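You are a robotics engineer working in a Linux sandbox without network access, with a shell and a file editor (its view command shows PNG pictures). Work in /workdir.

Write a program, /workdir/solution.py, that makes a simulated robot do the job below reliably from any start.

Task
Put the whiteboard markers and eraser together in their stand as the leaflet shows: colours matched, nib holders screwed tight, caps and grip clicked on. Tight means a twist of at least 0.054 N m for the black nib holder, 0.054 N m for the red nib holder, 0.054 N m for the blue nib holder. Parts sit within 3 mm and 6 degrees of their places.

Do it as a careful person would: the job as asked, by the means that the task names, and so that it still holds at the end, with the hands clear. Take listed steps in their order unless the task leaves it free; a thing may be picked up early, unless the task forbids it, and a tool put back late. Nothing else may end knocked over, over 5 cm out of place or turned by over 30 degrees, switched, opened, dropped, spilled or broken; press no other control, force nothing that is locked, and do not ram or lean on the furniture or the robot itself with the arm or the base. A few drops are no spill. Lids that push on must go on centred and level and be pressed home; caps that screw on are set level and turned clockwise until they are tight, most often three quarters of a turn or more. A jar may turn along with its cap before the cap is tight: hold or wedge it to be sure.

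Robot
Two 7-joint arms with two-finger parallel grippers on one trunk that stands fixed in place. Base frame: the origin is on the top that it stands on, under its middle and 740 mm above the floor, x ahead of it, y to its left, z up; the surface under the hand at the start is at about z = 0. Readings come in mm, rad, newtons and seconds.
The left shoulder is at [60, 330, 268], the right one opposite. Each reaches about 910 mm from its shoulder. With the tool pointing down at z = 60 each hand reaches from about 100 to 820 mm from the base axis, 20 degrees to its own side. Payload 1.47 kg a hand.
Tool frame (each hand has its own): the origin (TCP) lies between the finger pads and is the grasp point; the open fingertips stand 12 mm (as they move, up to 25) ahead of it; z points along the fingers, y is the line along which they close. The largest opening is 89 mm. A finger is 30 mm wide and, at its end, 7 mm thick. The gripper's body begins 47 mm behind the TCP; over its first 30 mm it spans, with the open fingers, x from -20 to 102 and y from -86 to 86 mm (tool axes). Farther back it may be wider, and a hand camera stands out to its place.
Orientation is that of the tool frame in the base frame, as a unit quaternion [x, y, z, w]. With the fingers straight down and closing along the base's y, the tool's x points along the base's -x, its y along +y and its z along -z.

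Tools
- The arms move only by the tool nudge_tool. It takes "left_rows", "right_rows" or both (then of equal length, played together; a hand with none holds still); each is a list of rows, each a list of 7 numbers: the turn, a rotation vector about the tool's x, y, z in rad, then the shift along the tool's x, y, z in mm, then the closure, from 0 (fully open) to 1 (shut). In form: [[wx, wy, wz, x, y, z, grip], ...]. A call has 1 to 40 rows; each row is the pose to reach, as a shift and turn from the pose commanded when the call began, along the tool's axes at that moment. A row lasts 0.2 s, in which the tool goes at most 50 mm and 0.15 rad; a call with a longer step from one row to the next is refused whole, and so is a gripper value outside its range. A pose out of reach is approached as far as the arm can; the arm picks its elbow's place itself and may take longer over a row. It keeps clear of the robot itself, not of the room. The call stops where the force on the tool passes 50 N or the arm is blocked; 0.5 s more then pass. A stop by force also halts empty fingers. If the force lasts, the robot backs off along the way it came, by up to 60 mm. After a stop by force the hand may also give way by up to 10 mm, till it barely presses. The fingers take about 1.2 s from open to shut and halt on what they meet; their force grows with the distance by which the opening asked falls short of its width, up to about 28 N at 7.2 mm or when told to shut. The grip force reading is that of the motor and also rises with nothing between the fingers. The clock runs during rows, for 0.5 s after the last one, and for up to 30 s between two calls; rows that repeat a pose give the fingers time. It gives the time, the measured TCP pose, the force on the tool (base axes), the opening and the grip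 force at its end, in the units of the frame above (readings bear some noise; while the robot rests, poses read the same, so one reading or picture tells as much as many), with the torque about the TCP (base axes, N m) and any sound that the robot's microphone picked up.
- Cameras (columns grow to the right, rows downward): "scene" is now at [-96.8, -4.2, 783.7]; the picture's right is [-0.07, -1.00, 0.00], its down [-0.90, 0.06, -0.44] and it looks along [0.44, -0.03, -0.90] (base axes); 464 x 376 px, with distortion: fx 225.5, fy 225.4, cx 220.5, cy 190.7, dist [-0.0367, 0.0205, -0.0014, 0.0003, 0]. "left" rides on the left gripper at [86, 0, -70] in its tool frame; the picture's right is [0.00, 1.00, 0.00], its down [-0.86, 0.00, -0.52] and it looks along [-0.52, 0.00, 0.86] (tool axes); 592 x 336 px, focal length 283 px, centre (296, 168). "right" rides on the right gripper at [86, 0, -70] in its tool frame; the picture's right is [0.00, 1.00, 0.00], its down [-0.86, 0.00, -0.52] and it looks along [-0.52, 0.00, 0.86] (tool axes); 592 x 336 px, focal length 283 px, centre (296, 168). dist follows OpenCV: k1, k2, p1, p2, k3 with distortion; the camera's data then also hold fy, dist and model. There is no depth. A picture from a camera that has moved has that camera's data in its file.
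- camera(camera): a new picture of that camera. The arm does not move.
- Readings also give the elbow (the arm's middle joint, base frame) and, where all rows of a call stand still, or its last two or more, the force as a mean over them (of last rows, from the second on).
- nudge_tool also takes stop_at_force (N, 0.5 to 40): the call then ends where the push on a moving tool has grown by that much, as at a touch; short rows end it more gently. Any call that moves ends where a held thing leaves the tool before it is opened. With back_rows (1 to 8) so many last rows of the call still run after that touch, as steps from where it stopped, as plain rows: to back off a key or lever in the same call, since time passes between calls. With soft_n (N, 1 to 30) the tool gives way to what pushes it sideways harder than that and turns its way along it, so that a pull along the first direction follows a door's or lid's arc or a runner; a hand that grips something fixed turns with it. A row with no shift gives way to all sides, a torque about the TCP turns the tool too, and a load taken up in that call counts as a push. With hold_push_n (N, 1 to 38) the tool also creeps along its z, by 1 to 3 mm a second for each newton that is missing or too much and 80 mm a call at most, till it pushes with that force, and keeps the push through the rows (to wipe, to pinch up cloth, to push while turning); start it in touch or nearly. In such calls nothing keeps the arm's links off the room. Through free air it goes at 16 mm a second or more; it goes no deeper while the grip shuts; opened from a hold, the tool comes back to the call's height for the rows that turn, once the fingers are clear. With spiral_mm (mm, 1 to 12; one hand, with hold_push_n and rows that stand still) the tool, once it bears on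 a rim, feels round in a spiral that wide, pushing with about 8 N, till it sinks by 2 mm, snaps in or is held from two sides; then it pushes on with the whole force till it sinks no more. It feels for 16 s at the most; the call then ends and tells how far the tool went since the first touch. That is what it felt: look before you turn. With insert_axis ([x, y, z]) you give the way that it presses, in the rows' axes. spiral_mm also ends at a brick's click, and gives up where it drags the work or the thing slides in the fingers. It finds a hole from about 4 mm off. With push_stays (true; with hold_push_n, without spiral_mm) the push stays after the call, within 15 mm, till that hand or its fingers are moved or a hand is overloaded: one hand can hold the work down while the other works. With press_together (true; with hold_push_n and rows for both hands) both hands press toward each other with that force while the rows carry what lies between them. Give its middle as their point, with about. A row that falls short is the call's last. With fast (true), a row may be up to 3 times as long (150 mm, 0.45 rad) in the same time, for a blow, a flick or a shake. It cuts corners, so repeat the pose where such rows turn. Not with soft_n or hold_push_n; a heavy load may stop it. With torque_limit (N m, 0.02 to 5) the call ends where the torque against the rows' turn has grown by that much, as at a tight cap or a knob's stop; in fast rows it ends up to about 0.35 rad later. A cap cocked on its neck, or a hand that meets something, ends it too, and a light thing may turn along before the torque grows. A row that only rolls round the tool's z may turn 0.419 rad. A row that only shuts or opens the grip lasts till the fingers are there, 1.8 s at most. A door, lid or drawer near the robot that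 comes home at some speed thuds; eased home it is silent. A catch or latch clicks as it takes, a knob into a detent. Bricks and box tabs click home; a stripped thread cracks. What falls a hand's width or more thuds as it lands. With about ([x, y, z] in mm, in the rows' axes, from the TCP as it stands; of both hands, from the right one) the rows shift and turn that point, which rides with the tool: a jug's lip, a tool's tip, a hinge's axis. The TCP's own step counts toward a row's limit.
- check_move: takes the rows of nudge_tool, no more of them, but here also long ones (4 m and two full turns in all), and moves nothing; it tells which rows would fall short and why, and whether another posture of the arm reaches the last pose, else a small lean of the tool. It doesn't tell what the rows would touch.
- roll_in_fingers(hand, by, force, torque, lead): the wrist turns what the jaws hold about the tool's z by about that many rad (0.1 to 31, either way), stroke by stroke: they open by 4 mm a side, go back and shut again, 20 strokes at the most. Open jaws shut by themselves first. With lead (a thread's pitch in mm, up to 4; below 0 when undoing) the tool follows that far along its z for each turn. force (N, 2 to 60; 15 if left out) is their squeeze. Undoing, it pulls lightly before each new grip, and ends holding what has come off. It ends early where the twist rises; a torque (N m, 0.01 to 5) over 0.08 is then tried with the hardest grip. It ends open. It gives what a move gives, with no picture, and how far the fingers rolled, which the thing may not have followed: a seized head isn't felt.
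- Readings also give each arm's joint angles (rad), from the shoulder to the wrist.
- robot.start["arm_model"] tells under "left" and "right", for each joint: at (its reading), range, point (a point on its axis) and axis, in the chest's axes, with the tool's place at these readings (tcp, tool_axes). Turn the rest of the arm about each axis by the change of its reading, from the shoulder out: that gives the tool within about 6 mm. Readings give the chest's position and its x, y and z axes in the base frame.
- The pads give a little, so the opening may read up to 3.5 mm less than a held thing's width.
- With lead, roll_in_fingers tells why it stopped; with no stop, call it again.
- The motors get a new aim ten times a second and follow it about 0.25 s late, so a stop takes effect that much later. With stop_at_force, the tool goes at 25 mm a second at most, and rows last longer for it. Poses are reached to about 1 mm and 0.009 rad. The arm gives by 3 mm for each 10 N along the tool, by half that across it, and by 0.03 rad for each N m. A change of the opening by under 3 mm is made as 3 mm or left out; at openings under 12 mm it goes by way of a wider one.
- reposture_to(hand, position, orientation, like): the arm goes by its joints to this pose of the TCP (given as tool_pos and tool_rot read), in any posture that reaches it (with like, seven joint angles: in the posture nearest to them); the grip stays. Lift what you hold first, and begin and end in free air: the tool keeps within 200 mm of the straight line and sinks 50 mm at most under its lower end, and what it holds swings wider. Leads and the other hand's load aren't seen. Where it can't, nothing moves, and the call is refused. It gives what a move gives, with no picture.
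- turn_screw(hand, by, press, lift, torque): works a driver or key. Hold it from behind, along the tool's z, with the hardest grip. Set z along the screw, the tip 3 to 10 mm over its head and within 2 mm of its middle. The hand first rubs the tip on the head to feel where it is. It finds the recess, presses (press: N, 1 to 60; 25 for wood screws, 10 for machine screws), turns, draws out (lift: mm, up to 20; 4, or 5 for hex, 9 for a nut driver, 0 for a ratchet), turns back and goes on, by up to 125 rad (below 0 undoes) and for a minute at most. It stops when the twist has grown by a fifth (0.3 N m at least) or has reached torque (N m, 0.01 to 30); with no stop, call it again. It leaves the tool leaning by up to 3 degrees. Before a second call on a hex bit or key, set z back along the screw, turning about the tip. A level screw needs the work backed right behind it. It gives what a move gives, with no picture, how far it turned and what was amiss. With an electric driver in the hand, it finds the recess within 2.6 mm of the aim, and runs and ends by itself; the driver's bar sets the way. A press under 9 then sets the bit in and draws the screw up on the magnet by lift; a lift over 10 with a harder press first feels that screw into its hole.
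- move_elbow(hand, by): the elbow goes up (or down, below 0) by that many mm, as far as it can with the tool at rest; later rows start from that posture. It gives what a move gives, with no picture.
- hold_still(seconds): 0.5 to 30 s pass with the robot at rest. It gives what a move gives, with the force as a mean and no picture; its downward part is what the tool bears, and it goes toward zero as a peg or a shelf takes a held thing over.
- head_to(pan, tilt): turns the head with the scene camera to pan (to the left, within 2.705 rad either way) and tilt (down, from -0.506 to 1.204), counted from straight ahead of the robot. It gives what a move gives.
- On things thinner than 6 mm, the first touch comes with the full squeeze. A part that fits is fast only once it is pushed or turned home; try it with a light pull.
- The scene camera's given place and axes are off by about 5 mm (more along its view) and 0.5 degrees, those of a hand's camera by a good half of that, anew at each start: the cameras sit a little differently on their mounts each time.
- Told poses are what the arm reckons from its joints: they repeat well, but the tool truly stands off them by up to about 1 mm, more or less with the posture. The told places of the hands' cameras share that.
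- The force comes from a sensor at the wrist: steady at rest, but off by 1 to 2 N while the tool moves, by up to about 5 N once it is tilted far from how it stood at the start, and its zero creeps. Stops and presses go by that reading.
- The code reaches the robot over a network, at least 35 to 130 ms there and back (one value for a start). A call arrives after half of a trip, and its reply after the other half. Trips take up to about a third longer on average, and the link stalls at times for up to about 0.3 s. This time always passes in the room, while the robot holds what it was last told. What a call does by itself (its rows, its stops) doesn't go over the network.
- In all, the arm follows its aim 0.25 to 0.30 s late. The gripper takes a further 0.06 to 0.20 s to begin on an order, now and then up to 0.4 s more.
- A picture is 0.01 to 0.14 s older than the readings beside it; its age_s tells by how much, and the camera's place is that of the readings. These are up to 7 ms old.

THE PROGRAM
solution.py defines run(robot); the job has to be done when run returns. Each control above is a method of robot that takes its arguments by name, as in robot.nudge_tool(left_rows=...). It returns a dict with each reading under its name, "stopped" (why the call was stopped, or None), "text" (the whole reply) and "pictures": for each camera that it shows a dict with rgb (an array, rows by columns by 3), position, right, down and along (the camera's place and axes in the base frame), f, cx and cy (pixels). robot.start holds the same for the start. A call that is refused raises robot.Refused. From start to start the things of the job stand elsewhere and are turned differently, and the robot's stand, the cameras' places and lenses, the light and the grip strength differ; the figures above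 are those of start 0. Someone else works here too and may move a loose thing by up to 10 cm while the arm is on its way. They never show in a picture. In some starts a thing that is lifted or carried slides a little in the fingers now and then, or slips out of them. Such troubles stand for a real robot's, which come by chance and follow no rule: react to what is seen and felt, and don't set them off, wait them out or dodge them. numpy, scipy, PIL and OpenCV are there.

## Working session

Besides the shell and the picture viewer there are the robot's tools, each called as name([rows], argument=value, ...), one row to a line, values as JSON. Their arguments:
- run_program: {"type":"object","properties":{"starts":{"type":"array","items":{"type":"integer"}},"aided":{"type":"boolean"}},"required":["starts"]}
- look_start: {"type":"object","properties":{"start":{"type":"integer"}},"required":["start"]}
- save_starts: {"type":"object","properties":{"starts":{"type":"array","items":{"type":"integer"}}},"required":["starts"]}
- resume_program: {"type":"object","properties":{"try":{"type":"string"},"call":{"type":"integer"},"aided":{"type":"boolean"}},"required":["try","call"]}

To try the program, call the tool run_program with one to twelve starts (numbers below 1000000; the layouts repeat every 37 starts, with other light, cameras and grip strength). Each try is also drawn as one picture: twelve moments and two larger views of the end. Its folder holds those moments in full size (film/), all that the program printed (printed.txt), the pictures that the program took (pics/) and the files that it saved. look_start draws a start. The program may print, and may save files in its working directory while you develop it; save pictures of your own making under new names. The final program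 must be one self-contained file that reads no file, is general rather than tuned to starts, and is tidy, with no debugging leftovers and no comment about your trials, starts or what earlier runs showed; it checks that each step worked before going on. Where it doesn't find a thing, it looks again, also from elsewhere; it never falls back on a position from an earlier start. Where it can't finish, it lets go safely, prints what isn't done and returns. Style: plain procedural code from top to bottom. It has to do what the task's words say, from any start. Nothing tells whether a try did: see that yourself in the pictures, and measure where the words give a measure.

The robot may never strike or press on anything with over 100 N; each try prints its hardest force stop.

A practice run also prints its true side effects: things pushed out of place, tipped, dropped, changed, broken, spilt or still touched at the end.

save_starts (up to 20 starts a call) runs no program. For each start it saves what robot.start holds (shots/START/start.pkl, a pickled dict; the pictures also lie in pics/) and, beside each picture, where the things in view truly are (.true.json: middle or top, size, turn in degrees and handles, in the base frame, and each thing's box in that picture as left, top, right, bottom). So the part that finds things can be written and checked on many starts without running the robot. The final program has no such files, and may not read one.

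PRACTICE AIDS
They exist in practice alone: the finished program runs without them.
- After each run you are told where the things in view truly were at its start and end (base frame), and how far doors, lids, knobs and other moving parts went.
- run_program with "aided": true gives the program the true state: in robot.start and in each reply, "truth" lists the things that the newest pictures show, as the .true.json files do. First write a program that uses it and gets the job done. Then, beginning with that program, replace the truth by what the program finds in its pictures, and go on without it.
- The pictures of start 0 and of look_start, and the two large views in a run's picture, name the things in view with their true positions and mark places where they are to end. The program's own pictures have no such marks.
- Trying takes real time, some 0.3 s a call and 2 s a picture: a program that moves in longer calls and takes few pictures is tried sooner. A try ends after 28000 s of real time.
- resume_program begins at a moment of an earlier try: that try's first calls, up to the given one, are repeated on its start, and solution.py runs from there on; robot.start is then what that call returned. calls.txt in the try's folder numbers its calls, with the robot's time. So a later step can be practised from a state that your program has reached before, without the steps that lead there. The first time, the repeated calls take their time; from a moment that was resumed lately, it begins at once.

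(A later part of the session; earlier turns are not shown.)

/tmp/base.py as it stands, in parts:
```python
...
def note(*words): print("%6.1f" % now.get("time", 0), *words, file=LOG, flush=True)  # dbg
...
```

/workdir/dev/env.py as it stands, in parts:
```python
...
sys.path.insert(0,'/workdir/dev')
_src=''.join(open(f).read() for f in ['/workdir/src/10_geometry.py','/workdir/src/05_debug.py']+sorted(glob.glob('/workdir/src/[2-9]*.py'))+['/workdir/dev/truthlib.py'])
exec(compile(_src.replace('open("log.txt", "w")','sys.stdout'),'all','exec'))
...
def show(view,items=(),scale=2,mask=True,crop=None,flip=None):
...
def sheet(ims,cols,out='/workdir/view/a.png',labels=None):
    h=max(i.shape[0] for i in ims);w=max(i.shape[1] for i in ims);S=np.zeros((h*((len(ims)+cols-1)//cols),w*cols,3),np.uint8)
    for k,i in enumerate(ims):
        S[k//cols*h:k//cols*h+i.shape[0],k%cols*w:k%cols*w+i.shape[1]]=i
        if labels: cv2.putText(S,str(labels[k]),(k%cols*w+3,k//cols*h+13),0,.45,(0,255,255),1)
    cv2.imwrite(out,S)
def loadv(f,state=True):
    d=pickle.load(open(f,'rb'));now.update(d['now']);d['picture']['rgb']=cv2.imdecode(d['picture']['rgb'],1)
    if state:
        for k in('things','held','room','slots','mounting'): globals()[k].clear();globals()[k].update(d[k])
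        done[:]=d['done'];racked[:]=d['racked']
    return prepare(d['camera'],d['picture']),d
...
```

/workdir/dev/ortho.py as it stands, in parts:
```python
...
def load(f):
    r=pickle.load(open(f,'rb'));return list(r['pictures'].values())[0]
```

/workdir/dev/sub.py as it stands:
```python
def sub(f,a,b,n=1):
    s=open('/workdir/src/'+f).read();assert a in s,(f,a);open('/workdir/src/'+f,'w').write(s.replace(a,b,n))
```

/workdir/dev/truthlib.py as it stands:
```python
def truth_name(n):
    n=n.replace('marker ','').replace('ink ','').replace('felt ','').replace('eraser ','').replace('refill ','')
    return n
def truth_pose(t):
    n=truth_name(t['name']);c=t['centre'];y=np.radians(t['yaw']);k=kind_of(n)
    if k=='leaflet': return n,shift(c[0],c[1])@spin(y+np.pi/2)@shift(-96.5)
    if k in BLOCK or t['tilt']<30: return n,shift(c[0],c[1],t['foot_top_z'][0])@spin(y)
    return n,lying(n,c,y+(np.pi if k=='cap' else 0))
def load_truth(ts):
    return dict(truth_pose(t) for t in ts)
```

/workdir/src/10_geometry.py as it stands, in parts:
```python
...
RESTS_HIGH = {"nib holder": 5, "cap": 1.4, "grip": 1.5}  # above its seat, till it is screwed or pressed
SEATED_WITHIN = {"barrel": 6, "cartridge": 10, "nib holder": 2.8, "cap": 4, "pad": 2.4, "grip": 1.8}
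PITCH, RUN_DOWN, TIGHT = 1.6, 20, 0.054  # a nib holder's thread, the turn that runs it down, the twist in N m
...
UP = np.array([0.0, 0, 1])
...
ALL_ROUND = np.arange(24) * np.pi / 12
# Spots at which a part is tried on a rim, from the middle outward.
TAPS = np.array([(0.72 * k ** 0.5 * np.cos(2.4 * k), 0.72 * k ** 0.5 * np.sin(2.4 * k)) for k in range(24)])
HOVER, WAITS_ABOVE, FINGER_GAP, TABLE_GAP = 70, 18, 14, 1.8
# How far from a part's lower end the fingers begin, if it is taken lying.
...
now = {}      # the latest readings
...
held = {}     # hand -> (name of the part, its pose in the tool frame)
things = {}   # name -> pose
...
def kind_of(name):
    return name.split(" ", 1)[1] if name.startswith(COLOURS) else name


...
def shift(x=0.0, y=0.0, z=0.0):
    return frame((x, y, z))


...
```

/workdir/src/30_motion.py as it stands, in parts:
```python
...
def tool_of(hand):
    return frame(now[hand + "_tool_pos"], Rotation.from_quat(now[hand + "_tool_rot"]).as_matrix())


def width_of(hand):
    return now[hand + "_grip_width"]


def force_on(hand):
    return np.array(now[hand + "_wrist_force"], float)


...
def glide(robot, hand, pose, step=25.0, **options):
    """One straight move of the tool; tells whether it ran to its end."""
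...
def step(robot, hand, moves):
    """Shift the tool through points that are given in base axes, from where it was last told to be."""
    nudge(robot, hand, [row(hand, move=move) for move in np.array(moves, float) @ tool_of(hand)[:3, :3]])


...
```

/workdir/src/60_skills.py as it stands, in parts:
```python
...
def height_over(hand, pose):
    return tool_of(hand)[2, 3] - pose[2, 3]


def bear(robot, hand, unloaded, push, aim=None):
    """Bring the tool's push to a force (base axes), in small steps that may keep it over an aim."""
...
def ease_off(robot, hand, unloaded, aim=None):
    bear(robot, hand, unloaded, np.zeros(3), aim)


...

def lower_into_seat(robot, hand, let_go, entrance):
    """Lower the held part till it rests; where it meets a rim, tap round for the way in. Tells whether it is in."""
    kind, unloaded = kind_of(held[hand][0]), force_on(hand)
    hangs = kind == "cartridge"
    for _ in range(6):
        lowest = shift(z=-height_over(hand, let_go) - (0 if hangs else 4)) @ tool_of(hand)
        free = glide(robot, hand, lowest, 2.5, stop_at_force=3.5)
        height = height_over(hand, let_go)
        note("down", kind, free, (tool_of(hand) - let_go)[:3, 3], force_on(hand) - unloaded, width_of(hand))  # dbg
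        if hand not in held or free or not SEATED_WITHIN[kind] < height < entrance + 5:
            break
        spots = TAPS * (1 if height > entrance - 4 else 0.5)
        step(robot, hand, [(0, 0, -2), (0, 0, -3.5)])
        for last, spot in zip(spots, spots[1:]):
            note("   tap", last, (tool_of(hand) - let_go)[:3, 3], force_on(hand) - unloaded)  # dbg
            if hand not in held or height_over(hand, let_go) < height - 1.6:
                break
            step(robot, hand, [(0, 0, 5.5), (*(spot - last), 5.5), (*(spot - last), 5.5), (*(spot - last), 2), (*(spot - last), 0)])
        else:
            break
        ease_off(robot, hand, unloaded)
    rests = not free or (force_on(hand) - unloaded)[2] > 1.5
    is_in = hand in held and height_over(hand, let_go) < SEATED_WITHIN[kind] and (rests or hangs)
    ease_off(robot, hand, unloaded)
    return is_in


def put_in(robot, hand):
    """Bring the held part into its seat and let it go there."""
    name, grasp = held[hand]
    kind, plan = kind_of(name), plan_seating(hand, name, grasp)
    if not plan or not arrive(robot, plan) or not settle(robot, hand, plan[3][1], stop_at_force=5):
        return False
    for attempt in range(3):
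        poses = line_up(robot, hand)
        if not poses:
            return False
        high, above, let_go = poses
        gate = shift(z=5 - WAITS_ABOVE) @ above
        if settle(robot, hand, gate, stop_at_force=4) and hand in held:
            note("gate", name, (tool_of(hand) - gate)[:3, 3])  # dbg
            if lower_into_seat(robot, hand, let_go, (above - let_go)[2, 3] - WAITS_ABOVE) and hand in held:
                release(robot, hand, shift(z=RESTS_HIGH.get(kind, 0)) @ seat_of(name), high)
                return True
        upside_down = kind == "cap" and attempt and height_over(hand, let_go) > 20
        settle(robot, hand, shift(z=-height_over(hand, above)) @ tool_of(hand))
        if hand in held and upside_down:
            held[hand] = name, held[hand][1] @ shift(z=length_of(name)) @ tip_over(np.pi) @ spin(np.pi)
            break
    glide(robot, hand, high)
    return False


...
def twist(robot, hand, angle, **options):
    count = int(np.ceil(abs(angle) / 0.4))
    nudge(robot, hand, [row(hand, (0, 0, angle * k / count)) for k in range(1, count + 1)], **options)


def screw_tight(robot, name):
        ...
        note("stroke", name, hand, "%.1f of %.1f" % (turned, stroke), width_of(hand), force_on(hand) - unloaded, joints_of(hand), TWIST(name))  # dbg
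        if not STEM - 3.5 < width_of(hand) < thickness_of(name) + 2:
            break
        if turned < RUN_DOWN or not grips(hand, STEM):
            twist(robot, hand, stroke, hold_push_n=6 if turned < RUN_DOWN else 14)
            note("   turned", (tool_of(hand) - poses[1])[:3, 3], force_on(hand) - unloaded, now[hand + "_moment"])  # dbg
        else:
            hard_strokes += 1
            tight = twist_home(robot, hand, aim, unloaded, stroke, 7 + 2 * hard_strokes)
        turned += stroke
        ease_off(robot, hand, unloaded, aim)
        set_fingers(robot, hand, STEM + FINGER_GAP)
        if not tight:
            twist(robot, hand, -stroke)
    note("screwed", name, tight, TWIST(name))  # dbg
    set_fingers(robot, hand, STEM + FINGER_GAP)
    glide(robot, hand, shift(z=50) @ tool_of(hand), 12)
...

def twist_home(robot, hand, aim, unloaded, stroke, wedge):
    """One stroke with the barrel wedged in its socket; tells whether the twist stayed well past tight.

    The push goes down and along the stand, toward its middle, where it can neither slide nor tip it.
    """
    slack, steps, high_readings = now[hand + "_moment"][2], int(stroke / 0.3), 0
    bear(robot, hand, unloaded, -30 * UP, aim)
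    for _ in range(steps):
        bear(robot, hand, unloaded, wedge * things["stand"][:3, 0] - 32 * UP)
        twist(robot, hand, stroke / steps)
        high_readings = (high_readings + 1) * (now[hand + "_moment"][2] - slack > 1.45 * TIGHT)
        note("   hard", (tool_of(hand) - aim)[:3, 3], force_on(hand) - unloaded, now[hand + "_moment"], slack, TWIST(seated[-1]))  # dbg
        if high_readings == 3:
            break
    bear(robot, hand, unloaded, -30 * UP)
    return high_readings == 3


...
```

```bash
cd /workdir
python3 - <<'E'
exec(open('/workdir/dev/sub.py').read())
s=open('src/60_skills.py').read()
a=s.index('def lower_into_seat'); b=s.index('def put_in')
s=s[:a]+'''def tap_round(robot, hand, spots):
    """Press the held part lightly on what it rests on, at one spot after another; tells whether it sank."""
    sunk = tool_of(hand)[2, 3] - 1.6
    step(robot, hand, [(0, 0, -2), (0, 0, -3.5)])
    for x, y in np.diff(spots, axis=0):
        note("   tap", "%.1f" % (tool_of(hand)[2, 3] - sunk - 1.6), tool_of(hand)[:2, 3], force_on(hand))  # dbg
        if hand not in held or tool_of(hand)[2, 3] < sunk:
            break
        step(robot, hand, [(0, 0, 5.5), (x, y, 5.5), (x, y, 5.5), (x, y, 2), (x, y, 0)])
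    return tool_of(hand)[2, 3] < sunk


def lower_into_seat(robot, hand, let_go, entrance):
    """Lower the held part till it rests, feeling for the way in where it meets a rim; tells whether it is in."""
    kind, unloaded = kind_of(held[hand][0]), force_on(hand)
    hangs = kind == "cartridge"
    for _ in range(6):
        lowest = shift(z=-height_over(hand, let_go) - (0 if hangs else 5)) @ tool_of(hand)
        rests = not glide(robot, hand, lowest, 2.5, stop_at_force=3.5) or (force_on(hand) - unloaded)[2] > 1.5
        height = height_over(hand, let_go)
        deep = height < SEATED_WITHIN[kind]
        note("down", kind, rests, (tool_of(hand) - let_go)[:3, 3], force_on(hand) - unloaded, width_of(hand))  # dbg
        if hand not in held or not rests or height > entrance + 6 or (deep and kind != "nib holder"):
            break
        sank = tap_round(robot, hand, THREAD_TAPS if deep else RIM_TAPS * (1 if height > entrance - 8 else 0.5))
        ease_off(robot, hand, unloaded)
        if not sank:
            break
    ease_off(robot, hand, unloaded)
    return hand in held and deep and (rests or hangs)


'''+s[b:]
open('src/60_skills.py','w').write(s)
sub('10_geometry.py','''# Spots at which a part is tried on a rim, from the middle outward.
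TAPS = np.array([(0.72 * k ** 0.5 * np.cos(2.4 * k), 0.72 * k ** 0.5 * np.sin(2.4 * k)) for k in range(24)])
''','''# Spots at which a part is tried on a rim, from the middle outward, and at which a thread is made to catch.
RIM_TAPS = np.array([(0.72 * k ** 0.5 * np.cos(2.4 * k), 0.72 * k ** 0.5 * np.sin(2.4 * k)) for k in range(24)])
THREAD_TAPS = np.array([(0, 0)] + [(1.7 * np.cos(angle), 1.7 * np.sin(angle)) for angle in ALL_ROUND[::5]] + [(0, 0)])
''')
sub('10_geometry.py','"nib holder": 2.8, "cap": 4, "pad": 2.4, "grip": 1.8}','"nib holder": 4.8, "cap": 6, "pad": 2.6, "grip": 1.8}')
sub('60_skills.py','''    for _ in range(steps):
        bear(robot, hand, unloaded, wedge * things["stand"][:3, 0] - 32 * UP)
        twist(robot, hand, stroke / steps)
        high_readings = (high_readings + 1) * (now[hand + "_moment"][2] - slack > 1.45 * TIGHT)
''','''    for count in range(steps):
        bear(robot, hand, unloaded, min(6 + 0.5 * count, 10) * things["stand"][:3, 0] - 32 * UP)
        twist(robot, hand, stroke / steps)
        high_readings += count > 0 and now[hand + "_moment"][2] - slack > 1.35 * TIGHT
''')
sub('60_skills.py','high_readings == 3:','high_readings == 2:')
sub('60_skills.py','return high_readings == 3','return high_readings == 2')
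sub('60_skills.py','unloaded, stroke, wedge):','unloaded, stroke):')
sub('60_skills.py','unloaded, stroke, 7 + 2 * hard_strokes)','unloaded, stroke)')
sub('60_skills.py','twist stayed well past','twist rose well past')
E
grep "hold " runs/024_start5/log.txt | head -3
cat > dev/t_maps.py <<'E'
exec(open('/workdir/dev/env.py').read())
ims=[]
for run,i in eval(sys.argv[1]):
    v,d=loadv(glob.glob(f'/workdir/runs/{run}*')[0]+f'/v{i:03d}.pkl'); m=v['maps']
    ims.append(show(v,[],.68))
    c=np.dstack([m['blue'],m['green'],m['red']])*255+(m['plain']*(1-m['black'])*(1-m['light']))[...,None]*np.array([110,110,110])+m['light'][...,None]*235+m['black'][...,None]*np.array([255,0,255])
    c=cv2.resize(np.clip(c,0,255).astype(np.uint8),None,fx=.68,fy=.68,interpolation=cv2.INTER_AREA)[::-1,::-1]; ims.append(c)
sheet(ims,4)
E
python3 dev/t_maps.py "[('019_start0',1),('019_start0',2),('019_start5',1),('019_start5',3),('019_start8',1),('019_start8',3),('019_start8',8),('019_start5',40),('019_start0',6),('019_start0',16)]"
```

```text
  97.6       hold black nib holder [-3.55  0.73 -0.4 ] 1 w 20.7 nudge_tool
  99.1       hold black nib holder [-3.54  0.97 -1.42] 1 w 20.7 reposture_to
 101.0       hold black nib holder [-3.67  0.35 -0.67] 1 w 20.7 reposture_to
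```

View /workdir/view/a.png

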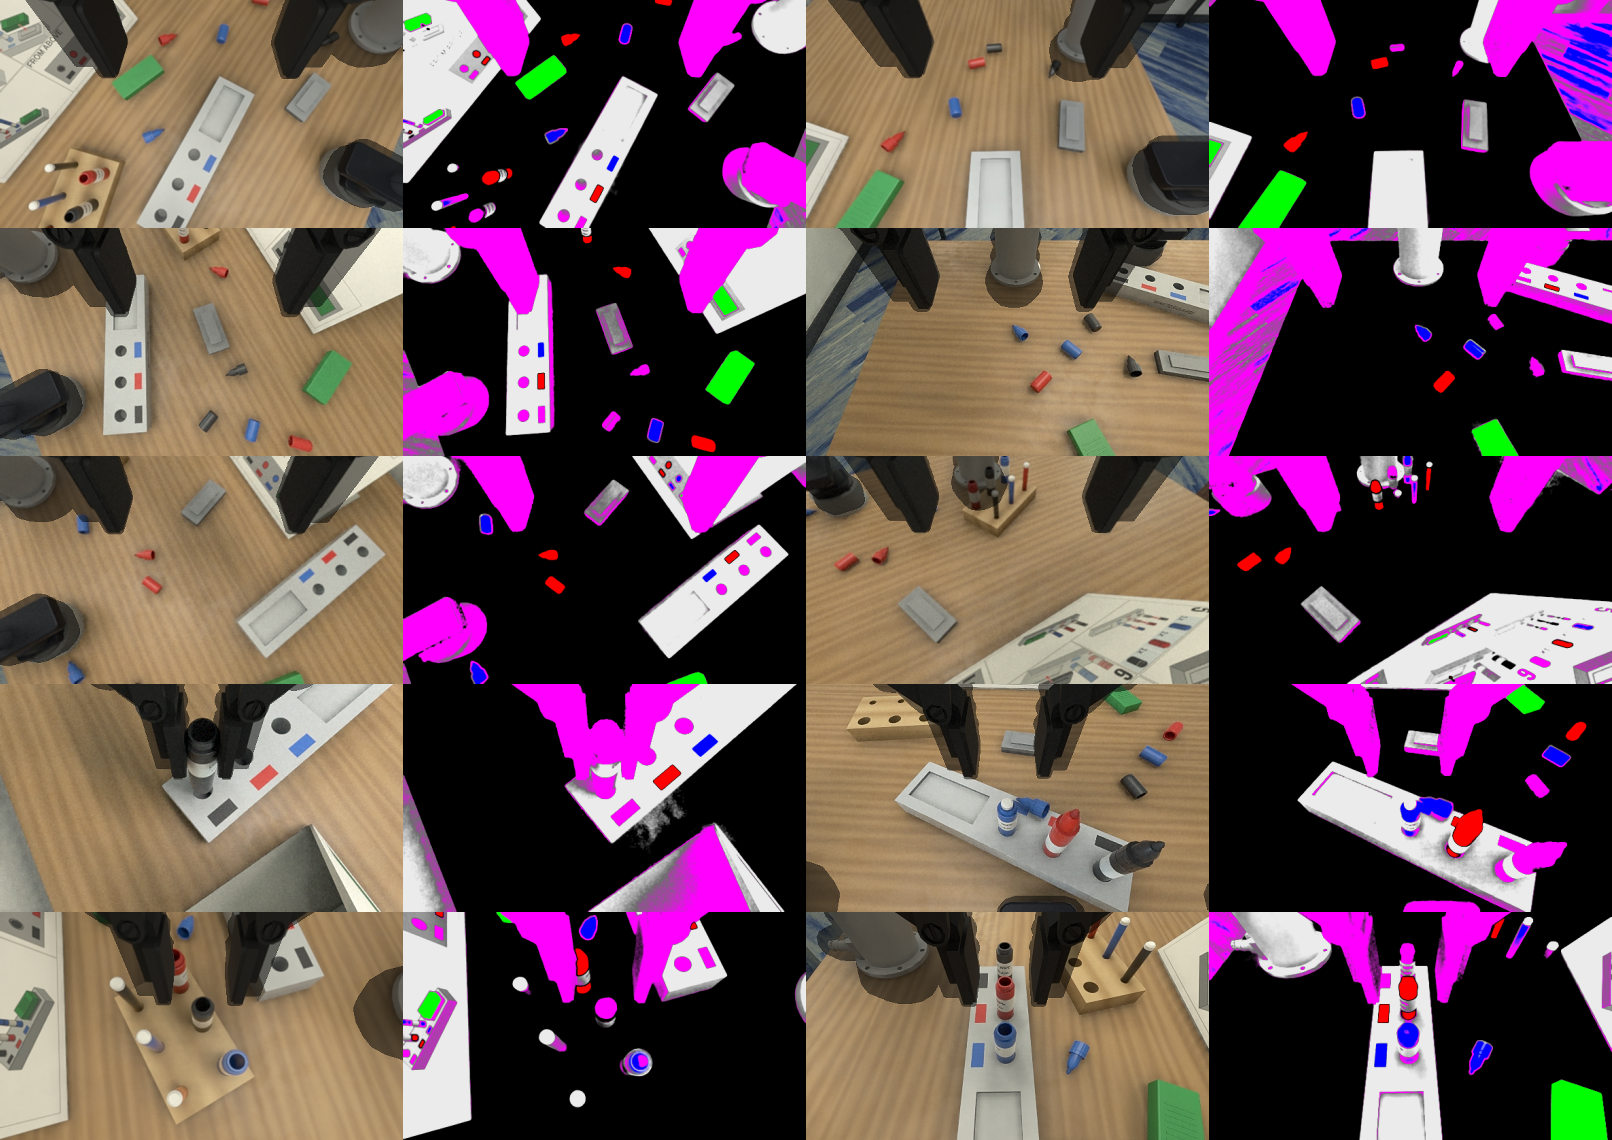

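```bash
cd /workdir; cat > dev/t_crop.py <<'E'
exec(open('/workdir/dev/env.py').read())
ims=[];lab=[]
for f in sorted(glob.glob('/workdir/runs/019_start8/v*.pkl'))[18:]+sorted(glob.glob('/workdir/runs/019_start5/v*.pkl'))[19:22]:
    d=pickle.load(open(f,'rb'))
    for t in d['truth']:
        if 'cartridge' in t['name'] and (t['tilt']>45 or t['foot_top_z'][0]<2):
            v,d=loadv(f);r=np.linalg.norm(v['pose'][:3,3]-t['centre'])
            if r<400: ims.append(show(v,[],r/110,False,(t['centre'],130)));lab.append('%s %s %.0f'%(f[-7:-4],t['name'][:5],r))
sheet(ims[:18],6,labels=lab)
E
python3 dev/t_crop.py
```

```text
(no output)
```

View /workdir/view/a.png

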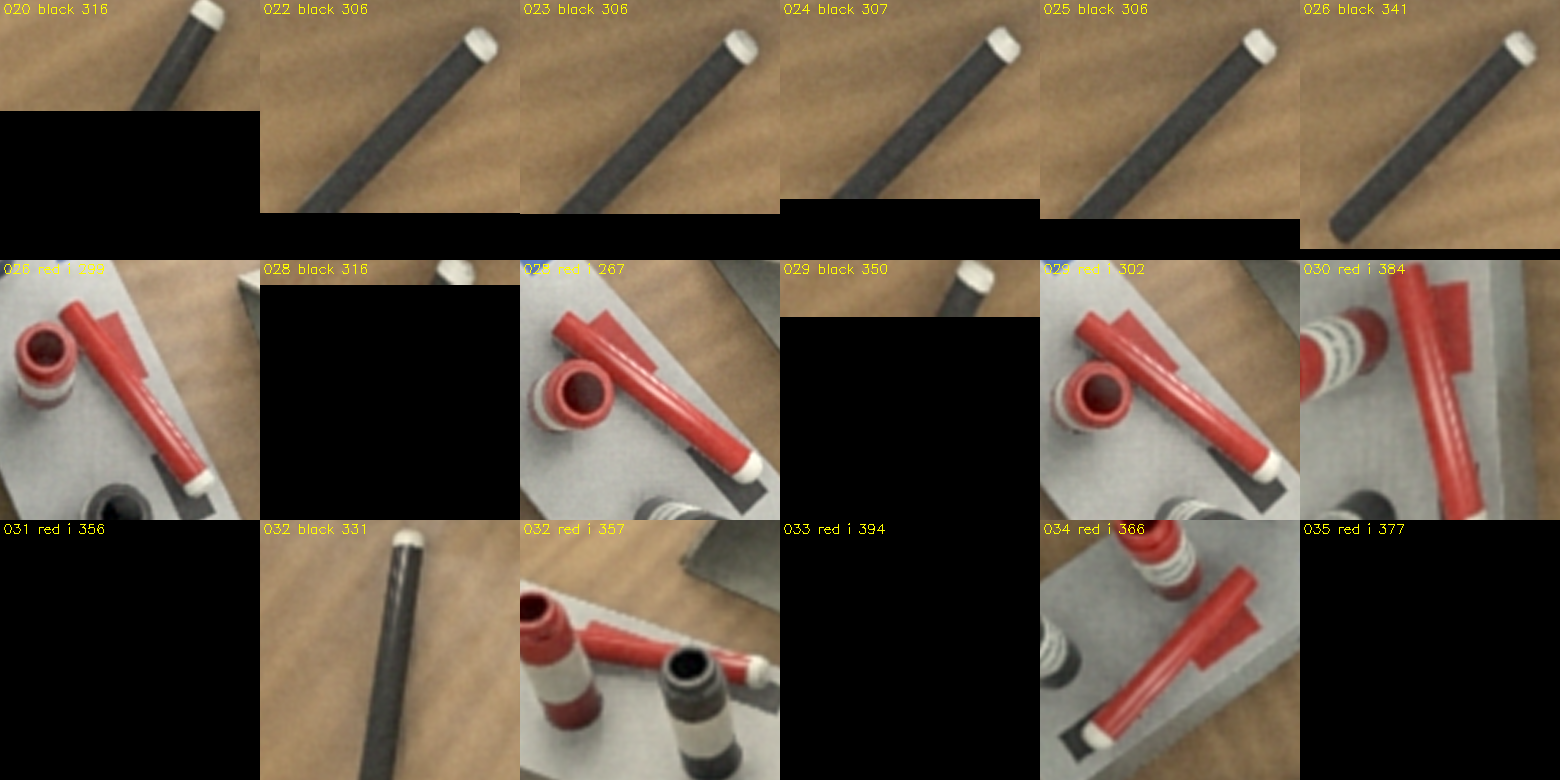

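```bash
cd /workdir; ls; ls src dev; wc -l src/*
```

```text
dev
pics
runs
shots
solution.py
src
start0
view
dev:
build.sh
env.py
exp0.py
exp_nib.py
exp_probe.py
flip.py
kin0.py
layouts.py
lg.sh
lib0.py
ortho.py
ov.py
ov2.py
rooms.pkl
sheet.py
sub.py
t_cal.py
t_col.py
t_crop.py
t_leaf.py
t_maps.py
t_plan.py
t_sheet.py
t_why.py
tab.py
truthlib.py

src:
05_debug.py
10_geometry.py
20_clearance.py
30_motion.py
40_vision.py
45_recognition.py
50_planning.py
60_skills.py
70_job.py
   16 src/05_debug.py
  277 src/10_geometry.py
  134 src/20_clearance.py
  220 src/30_motion.py
  320 src/40_vision.py
   43 src/45_recognition.py
  174 src/50_planning.py
  324 src/60_skills.py
   78 src/70_job.py
 1586 total
```

```bash
cd /workdir; cat src/00* src/05_debug.py src/10_geometry.py 2>/dev/null
```

```text
import pickle, time, sys  # dbg
import numpy as np  # dbg
np.set_printoptions(precision=2, suppress=True, linewidth=200)  # dbg
LOG = open("log.txt", "w")  # dbg
def note(*words): print("%6.1f" % now.get("time", 0), *words, file=LOG, flush=True)  # dbg
SHOTS = [0]  # dbg
def keep_picture(camera, picture): SHOTS[0] += 1; note("picture", SHOTS[0], camera); pickle.dump(dict(now={k: v for k, v in now.items() if k not in ("text", "arm_model")}, camera=camera, picture=dict(picture, rgb=cv2.imencode(".png", picture["rgb"])[1]), things=dict(things), held=dict(held), room=dict(room), done=list(done), seated=list(seated), oriented=set(oriented), slots=dict(slots), racked=list(racked), mounting=dict(mounting), truth=TRUTH[0]), open("v%03d.pkl" % SHOTS[0], "wb"))  # dbg
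TRUTH = [None]  # dbg
CHOICE = [None]  # dbg
ROBOT = [None]  # dbg
def TWIST(name): return [(t["name"][-6:], t["yaw"], t["foot_top_z"], t["tilt"]) for t in TRUTH[0] or [] if t["name"] in (name, colour_of(name) + " marker barrel")]  # dbg
def HOLD(hand):  # dbg
    name, grasp = held[hand]; mine = tool_of(hand) @ grasp  # dbg
    for t in [t for t in TRUTH[0] or [] if truth_name(t["name"]) == name]:  # dbg
        off = tool_of(hand)[:3, :3].T @ (np.array(t["centre"]) - middle_of(name, mine)); tilt = t["tilt"] - np.degrees(np.arccos(np.clip(mine[2, 2], -1, 1)))  # dbg
        if np.linalg.norm(off) > 3 or abs(tilt) > 3.5: return "%s %.0f w %.1f" % (off, tilt, width_of(hand))  # dbg
"""Puts the whiteboard markers and the eraser together in their stand.

Lengths are in mm, angles in rad, forces in N. A pose is a 4 x 4 matrix in the base frame. The pose
of a part has its origin in the middle of the end that goes down, and its z toward the other end.
"""
import itertools
import re

import cv2
import numpy as np
from scipy.spatial.transform import Rotation

# ---------------------------------------------------------------------------------------- the set

COLOURS = ("black", "red", "blue")
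PARTS = [colour + " " + kind for kind in ("barrel", "cartridge", "nib holder", "cap") for colour in COLOURS] + ["pad", "grip"]
RESTS_ON = dict(zip(PARTS, ["stand"] * 3 + PARTS[:9] + ["stand", "pad"]))
# Round parts, as stacked pieces of (height, radius) rings.
PROFILE = {
    "barrel": [[(0, 10.5), (79, 10.5)], [(79, 8.5), (86, 8.5)]],
    "cartridge": [[(0, 6.0), (88, 6.0)]],
    "nib holder": [[(0, 10.5), (18, 10.5)], [(18, 7.0), (29, 7.0), (37, 3.0)], [(37, 2.6), (44, 1.2)]],
    "cap": [[(0, 10.5), (34.5, 10.5), (36, 9.0)]],
}
BLOCK = {"stand": (300, 76, 36), "rack": (160, 96, 30), "pad": (100, 44, 14), "grip": (100, 44, 20)}
SOCKETS = {"black": (-120, 8), "red": (-62, 8), "blue": (-4, 8)}
LABEL_ROW, LABEL_SIZE, SOCKET_RADIUS = -24, (30, 14), 11.1
TRAY, TRAY_SIZE = (88, 0), (102, 46)
SEAT = {"barrel": 8, "cartridge": 12, "nib holder": 88, "cap": 105, "pad": 31, "grip": 45}
ENTRANCE = {"barrel": 36, "cartridge": 94, "nib holder": 100, "cap": 132, "pad": 36, "grip": 49}
RESTS_HIGH = {"nib holder": 5, "cap": 1.4, "grip": 1.5}  # above its seat, till it is screwed or pressed
SEATED_WITHIN = {"barrel": 6, "cartridge": 10, "nib holder": 4.8, "cap": 6, "pad": 2.6, "grip": 1.8}
PITCH, RUN_DOWN, TIGHT = 1.6, 20, 0.054  # a nib holder's thread, the turn that runs it down, the twist in N m
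COLLAR, STEM = 18, 14  # of a nib holder: the collar's height, the stem's thickness
RACK_ROWS = {"barrel": -28, "cartridge": 28}
RACK_COLUMNS, RACK_FLOOR = (-55, 0, 55), 5
NIB_DROOP = np.radians(15)
LEAFLET_WIDTH, LEAFLET_FOOT, LEAFLET_TOP = 420, 193, (153, 265)
WOOD = np.array([1.30, 1.0, 0.64])

# -------------------------------------------------------------------------------------- the robot

HANDS = ("left", "right")
OTHER = {"left": "right", "right": "left"}
SIDE = {"left": 1, "right": -1}
SHOULDER = {"left": np.array([60.0, 330, 268]), "right": np.array([60.0, -330, 268])}
JOINT_SIGNS = {"left": np.array([-1.0, 1, -1, 1, -1, 1, -1]), "right": np.ones(7)}
LOWEST = np.array([-3.054, -2.024, -3.054, -0.052, -3.054, -1.658, -3.054])
HIGHEST = np.array([3.054, 2.059, 3.054, 3.159, 3.054, 3.106, 3.054])
OFFSETS = np.array([[0, 0, 0], [0, 0, 0], [0, 0, 293], [52.5, 0, 0], [-77.5, 0, 342.5], [0, 0, 0],
                    [-76, 0, 97], [0, 0, 149.8]])
FLANGE = np.diag([-1.0, -1, 1])
# Balls that cover the right arm: link, x, y, z, radius. The left arm is its mirror image.
ARM_BALLS = np.array([
    [0, 0, 0, -225, 52], [0, 0, 0, -180, 49], [0, 0, 0, -135, 49], [0, 0, -8, -90, 48],
    [0, 0, -18, -45, 45], [0, 0, -10, 0, 48], [1, 0, 70, 0, 50], [1, 0, 80, 60, 42],
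    [1, 0, 70, 125, 50], [1, 0, 10, 130, 50], [1, 0, 0, 180, 46], [2, 0, 0, -70, 46],
    [2, 22, 14, -38, 45], [2, 52, 20, 0, 47], [3, 0, -60, 0, 48], [3, -38, -72, 36, 42],
    [3, -77, -66, 76, 46], [3, -77, -5, 85, 47], [3, -77, 0, 150, 43], [4, 0, 0, -150, 42],
    [4, 0, -22, -110, 40], [4, 0, -50, -72, 32], [4, 0, -58, -36, 32], [4, 0, -48, 0, 40],
    [5, 0, 0, 0, 41], [5, -40, 0, 0, 41], [5, -76, 0, 0, 44], [5, -76, 0, 45, 44],
    [5, -76, 0, 82, 46]], float)
# Balls that cover the gripper's body and camera, in the tool frame: x, y, z, radius.
PALM_BALLS = np.array([[0, -22, -72, 31], [0, 22, -72, 31], [0, -15, -112, 38], [0, 15, -112, 38],
                       [-38, 0, -92, 23], [-38, 0, -110, 23], [58, 0, -98, 14], [93, 0, -82, 20]], float)
FULLY_OPEN = 88.7
UP = np.array([0.0, 0, 1])
CAMERA, CAMERA_TILT = (86, 0, -70), 0.66  # a hand camera's place, and its best line of sight from the tool's z
MIDDLE = np.array([330.0, 0, 0])  # of the space in which both arms work

# ------------------------------------------------------------------------------ how things are held

ALL_ROUND = np.arange(24) * np.pi / 12
# Spots at which a part is tried on a rim, from the middle outward, and at which a thread is made to catch.
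RIM_TAPS = np.array([(0.72 * k ** 0.5 * np.cos(2.4 * k), 0.72 * k ** 0.5 * np.sin(2.4 * k)) for k in range(24)])
THREAD_TAPS = np.array([(0, 0)] + [(1.7 * np.cos(angle), 1.7 * np.sin(angle)) for angle in ALL_ROUND[::5]] + [(0, 0)])
HOVER, WAITS_ABOVE, FINGER_GAP, TABLE_GAP = 70, 18, 14, 1.8
# How far from a part's lower end the fingers begin, if it is taken lying.
FINGER_FOOT = {"barrel": 48, "cartridge": 60, "nib holder": -3.5, "cap": 2.5, "pad": 6.5, "grip": 5}
# For a part that is taken standing: the height of the grasp on it, and its depth in the fingers.
UPRIGHT_GRASP = {"barrel": (72, 15), "cartridge": (81, 8), "nib holder": (9, 7), "cap": (26, 10)}
# For a round part that lies: penalty, the camera's heading from the part's upper end, lean. The
# fingers lean toward the lower end, so that they still point down when the part has been stood up.
LYING_GRASPS = ((0.0, np.pi, 0.62), (0.2, np.pi, 0.45), (0.6, np.pi, 0.25), (0.8, 0, -0.9), (1.0, np.pi, 0),
                (1.2, 0, -0.65), (2.0, 0, -0.35))

# ------------------------------------------------------------------------- what the program knows

now = {}      # the latest readings
opening = {}  # hand -> the opening that was last asked of it
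held = {}     # hand -> (name of the part, its pose in the tool frame)
things = {}   # name -> pose
room = {}     # table (outline) and wall (solid)
last_seen = {}  # name -> where a thing that is missing was last
seated = []   # the parts that have been put in their seats
done = []     # the parts that are fast in their seats
oriented = set()  # the caps whose open end is known
sounds = []   # what was heard since the last part was taken
shunned = []  # (hand, posture) that could not be reached
slots = {}    # part -> its place in the rack
racked = []   # the parts that still stand in the rack
taken_upright = set()  # the parts that stood on end when they were last taken
mounting = {}  # camera -> correction of its told pose
balance = {}  # camera -> colour gains
chance = np.random.default_rng(0)


def kind_of(name):
    return name.split(" ", 1)[1] if name.startswith(COLOURS) else name


def colour_of(name):
    return {"pad": "grey", "grip": "green"}.get(name, name.split(" ")[0])


def length_of(name):
    kind = kind_of(name)
    return PROFILE[kind][-1][-1][0] if kind in PROFILE else BLOCK[kind][2]


def thickness_of(name):
    kind = kind_of(name)
    return 2 * PROFILE[kind][0][0][1] if kind in PROFILE else BLOCK[kind][1]


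# --------------------------------------------------------------------------------------- geometry

def rotation_z(angle):
    c, s, o = np.cos(angle), np.sin(angle), np.zeros(np.shape(angle))
    return np.stack([c, -s, o, s, c, o, o, o, o + 1], -1).reshape(np.shape(angle) + (3, 3))


def rotation_y(angle):
    c, s, o = np.cos(angle), np.sin(angle), np.zeros(np.shape(angle))
    return np.stack([c, o, s, o, o + 1, o, -s, o, c], -1).reshape(np.shape(angle) + (3, 3))


def frame(position=(0, 0, 0), rotation=np.eye(3)):
    pose = np.eye(4)
    pose[:3, :3], pose[:3, 3] = rotation, position
    return pose


def shift(x=0.0, y=0.0, z=0.0):
    return frame((x, y, z))


def spin(angle):
    return frame(rotation=rotation_z(angle))


def tip_over(angle):
    return frame(rotation=rotation_y(angle))


def inverse(pose):
    return frame(-pose[:3, :3].T @ pose[:3, 3], pose[:3, :3].T)


def carry(pose, points):
    return np.asarray(points, float) @ pose[:3, :3].T + pose[:3, 3]


def turn_between(a, b):
    """The rotation vector from pose a to pose b, in a's axes."""
    return Rotation.from_matrix(a[:3, :3].T @ b[:3, :3]).as_rotvec()


def distance(a, b):
    return np.linalg.norm(a[:3, 3] - b[:3, 3])


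def heading_of(vector):
    return np.arctan2(vector[1], vector[0])


def pointing_down(point, heading, lean=0.0):
    """A tool pose whose camera faces the heading; the fingers lean that way by lean."""
    return frame(point, rotation_z(heading) @ rotation_y(-lean) @ np.diag([-1.0, 1, -1]))


def is_upright(pose):
    return pose[2, 2] > 0.9


def middle_of(name, pose=None):
    return carry(things[name] if pose is None else pose, (0, 0, length_of(name) / 2))


def lying(name, point, heading):
    """The pose of a part at rest on the table, its middle over the point."""
    kind = kind_of(name)
    if kind in BLOCK:
        return standing(point, heading)
    droop, height = (NIB_DROOP, 9.1) if kind == "nib holder" else (0.0, thickness_of(name) / 2)
    return (shift(point[0], point[1], height) @ spin(heading) @ tip_over(np.pi / 2 + droop)
            @ shift(z=-length_of(name) / 2))


def standing(point, heading=0.0):
    return shift(point[0], point[1]) @ spin(heading)


def level_of(name):
    """The height of what a round part lies on."""
    return middle_of(name)[2] - middle_of(name, lying(name, (0, 0), 0))[2]


def seat_of(name):
    """The pose in which a part has to end."""
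    kind = kind_of(name)
    return things["stand"] @ shift(*(SOCKETS[colour_of(name)] if kind in PROFILE else TRAY), SEAT[kind])


# ------------------------------------------------------------------------------------- kinematics

def forward(hand, joints):
    """Origins and axes of the seven links and the tool, for one posture or many."""
    q = np.asarray(joints, float) * JOINT_SIGNS[hand]
    axes = np.broadcast_to(np.eye(3), q.shape[:-1] + (3, 3))
    origin, origins, frames = SHOULDER[hand], [], []
    for i in range(7):
        origin = origin + axes @ OFFSETS[i]
        axes = axes @ (rotation_y if i % 2 else rotation_z)(q[..., i])
        origins.append(origin)
        frames.append(axes)
    origins.append(origin + axes @ OFFSETS[7])
    frames.append(axes @ FLANGE)
    return np.stack(origins, -2), np.stack(frames, -3)


def tool_at(hand, joints):
    origins, frames = forward(hand, joints)
    return frame(origins[7], frames[7])


def wrap(angle, lowest=-np.pi):
    return (angle - lowest) % (2 * np.pi) + lowest


def postures(hand, pose, reserve=0.12):
    """The postures that reach a pose, in closed form for each angle of the last joint."""
    q7 = np.radians(np.arange(-174, 175, 2.0))
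    wrist_axes = pose[:3, :3] @ FLANGE @ rotation_z(-q7)
    wrist = carry(pose, -OFFSETS[7]) - wrist_axes @ OFFSETS[6] - SHOULDER[hand]
    upper_arm, forearm = OFFSETS[2] + OFFSETS[3], OFFSETS[4]
    a, b = np.linalg.norm(upper_arm), np.linalg.norm(forearm)
    bend = ((wrist ** 2).sum(1) - a * a - b * b) / (2 * a * b)
    q4 = np.arccos(np.clip(bend, -1, 1)) + np.arcsin(upper_arm[0] / a) - np.arcsin(forearm[0] / b)
    from_elbow = rotation_y(-q4) @ upper_arm + forearm
    from_wrist = np.einsum("nji,nj->ni", wrist_axes, wrist)
    swing = from_elbow[:, 2] / np.hypot(from_wrist[:, 0], from_wrist[:, 2])
    possible = (bend > -1) & (bend < 0.96) & (abs(swing) < 1)
    found = []
    for wrist_flip in (1, -1):
        q6 = np.arctan2(-from_wrist[:, 0], from_wrist[:, 2]) + wrist_flip * np.arccos(np.clip(swing, -1, 1))
        q6 = wrap(q6, -2.4)
        rolled = np.einsum("nij,nj->ni", rotation_y(q6), from_wrist)
        q5 = wrap(heading_of(from_elbow.T) - heading_of(rolled.T))
        axes = wrist_axes @ rotation_y(-q6) @ rotation_z(-q5) @ rotation_y(-q4)
        for flip in (1, -1):
            q1 = np.arctan2(flip * axes[:, 1, 2], flip * axes[:, 0, 2])
            q2 = flip * np.arccos(np.clip(axes[:, 2, 2], -1, 1))
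            q3 = np.arctan2(flip * axes[:, 2, 1], -flip * axes[:, 2, 0])
            found.append(np.stack([q1, q2, q3, q4, q5, q6, q7], -1)[possible])
    found = np.vstack(found) * JOINT_SIGNS[hand]
    return found[((found > LOWEST + reserve) & (found < HIGHEST - reserve)).all(1)]


def strain(hand, many):
    """How awkward postures are: near the joints' ends, twisted, stretched, or with a low elbow."""
    used = (2 * many - LOWEST - HIGHEST) / (HIGHEST - LOWEST)
    elbow_height = forward(hand, many)[0][:, 3, 2]
    return ((used ** 6).sum(1) + 0.15 * (used[:, [0, 2, 4]] ** 2).sum(1) + ((565 - elbow_height) / 220) ** 2
            + np.clip(0.5 - many[:, 5], 0, 1) + 2 * np.clip(1.15 - many[:, 3], 0, 1))
```

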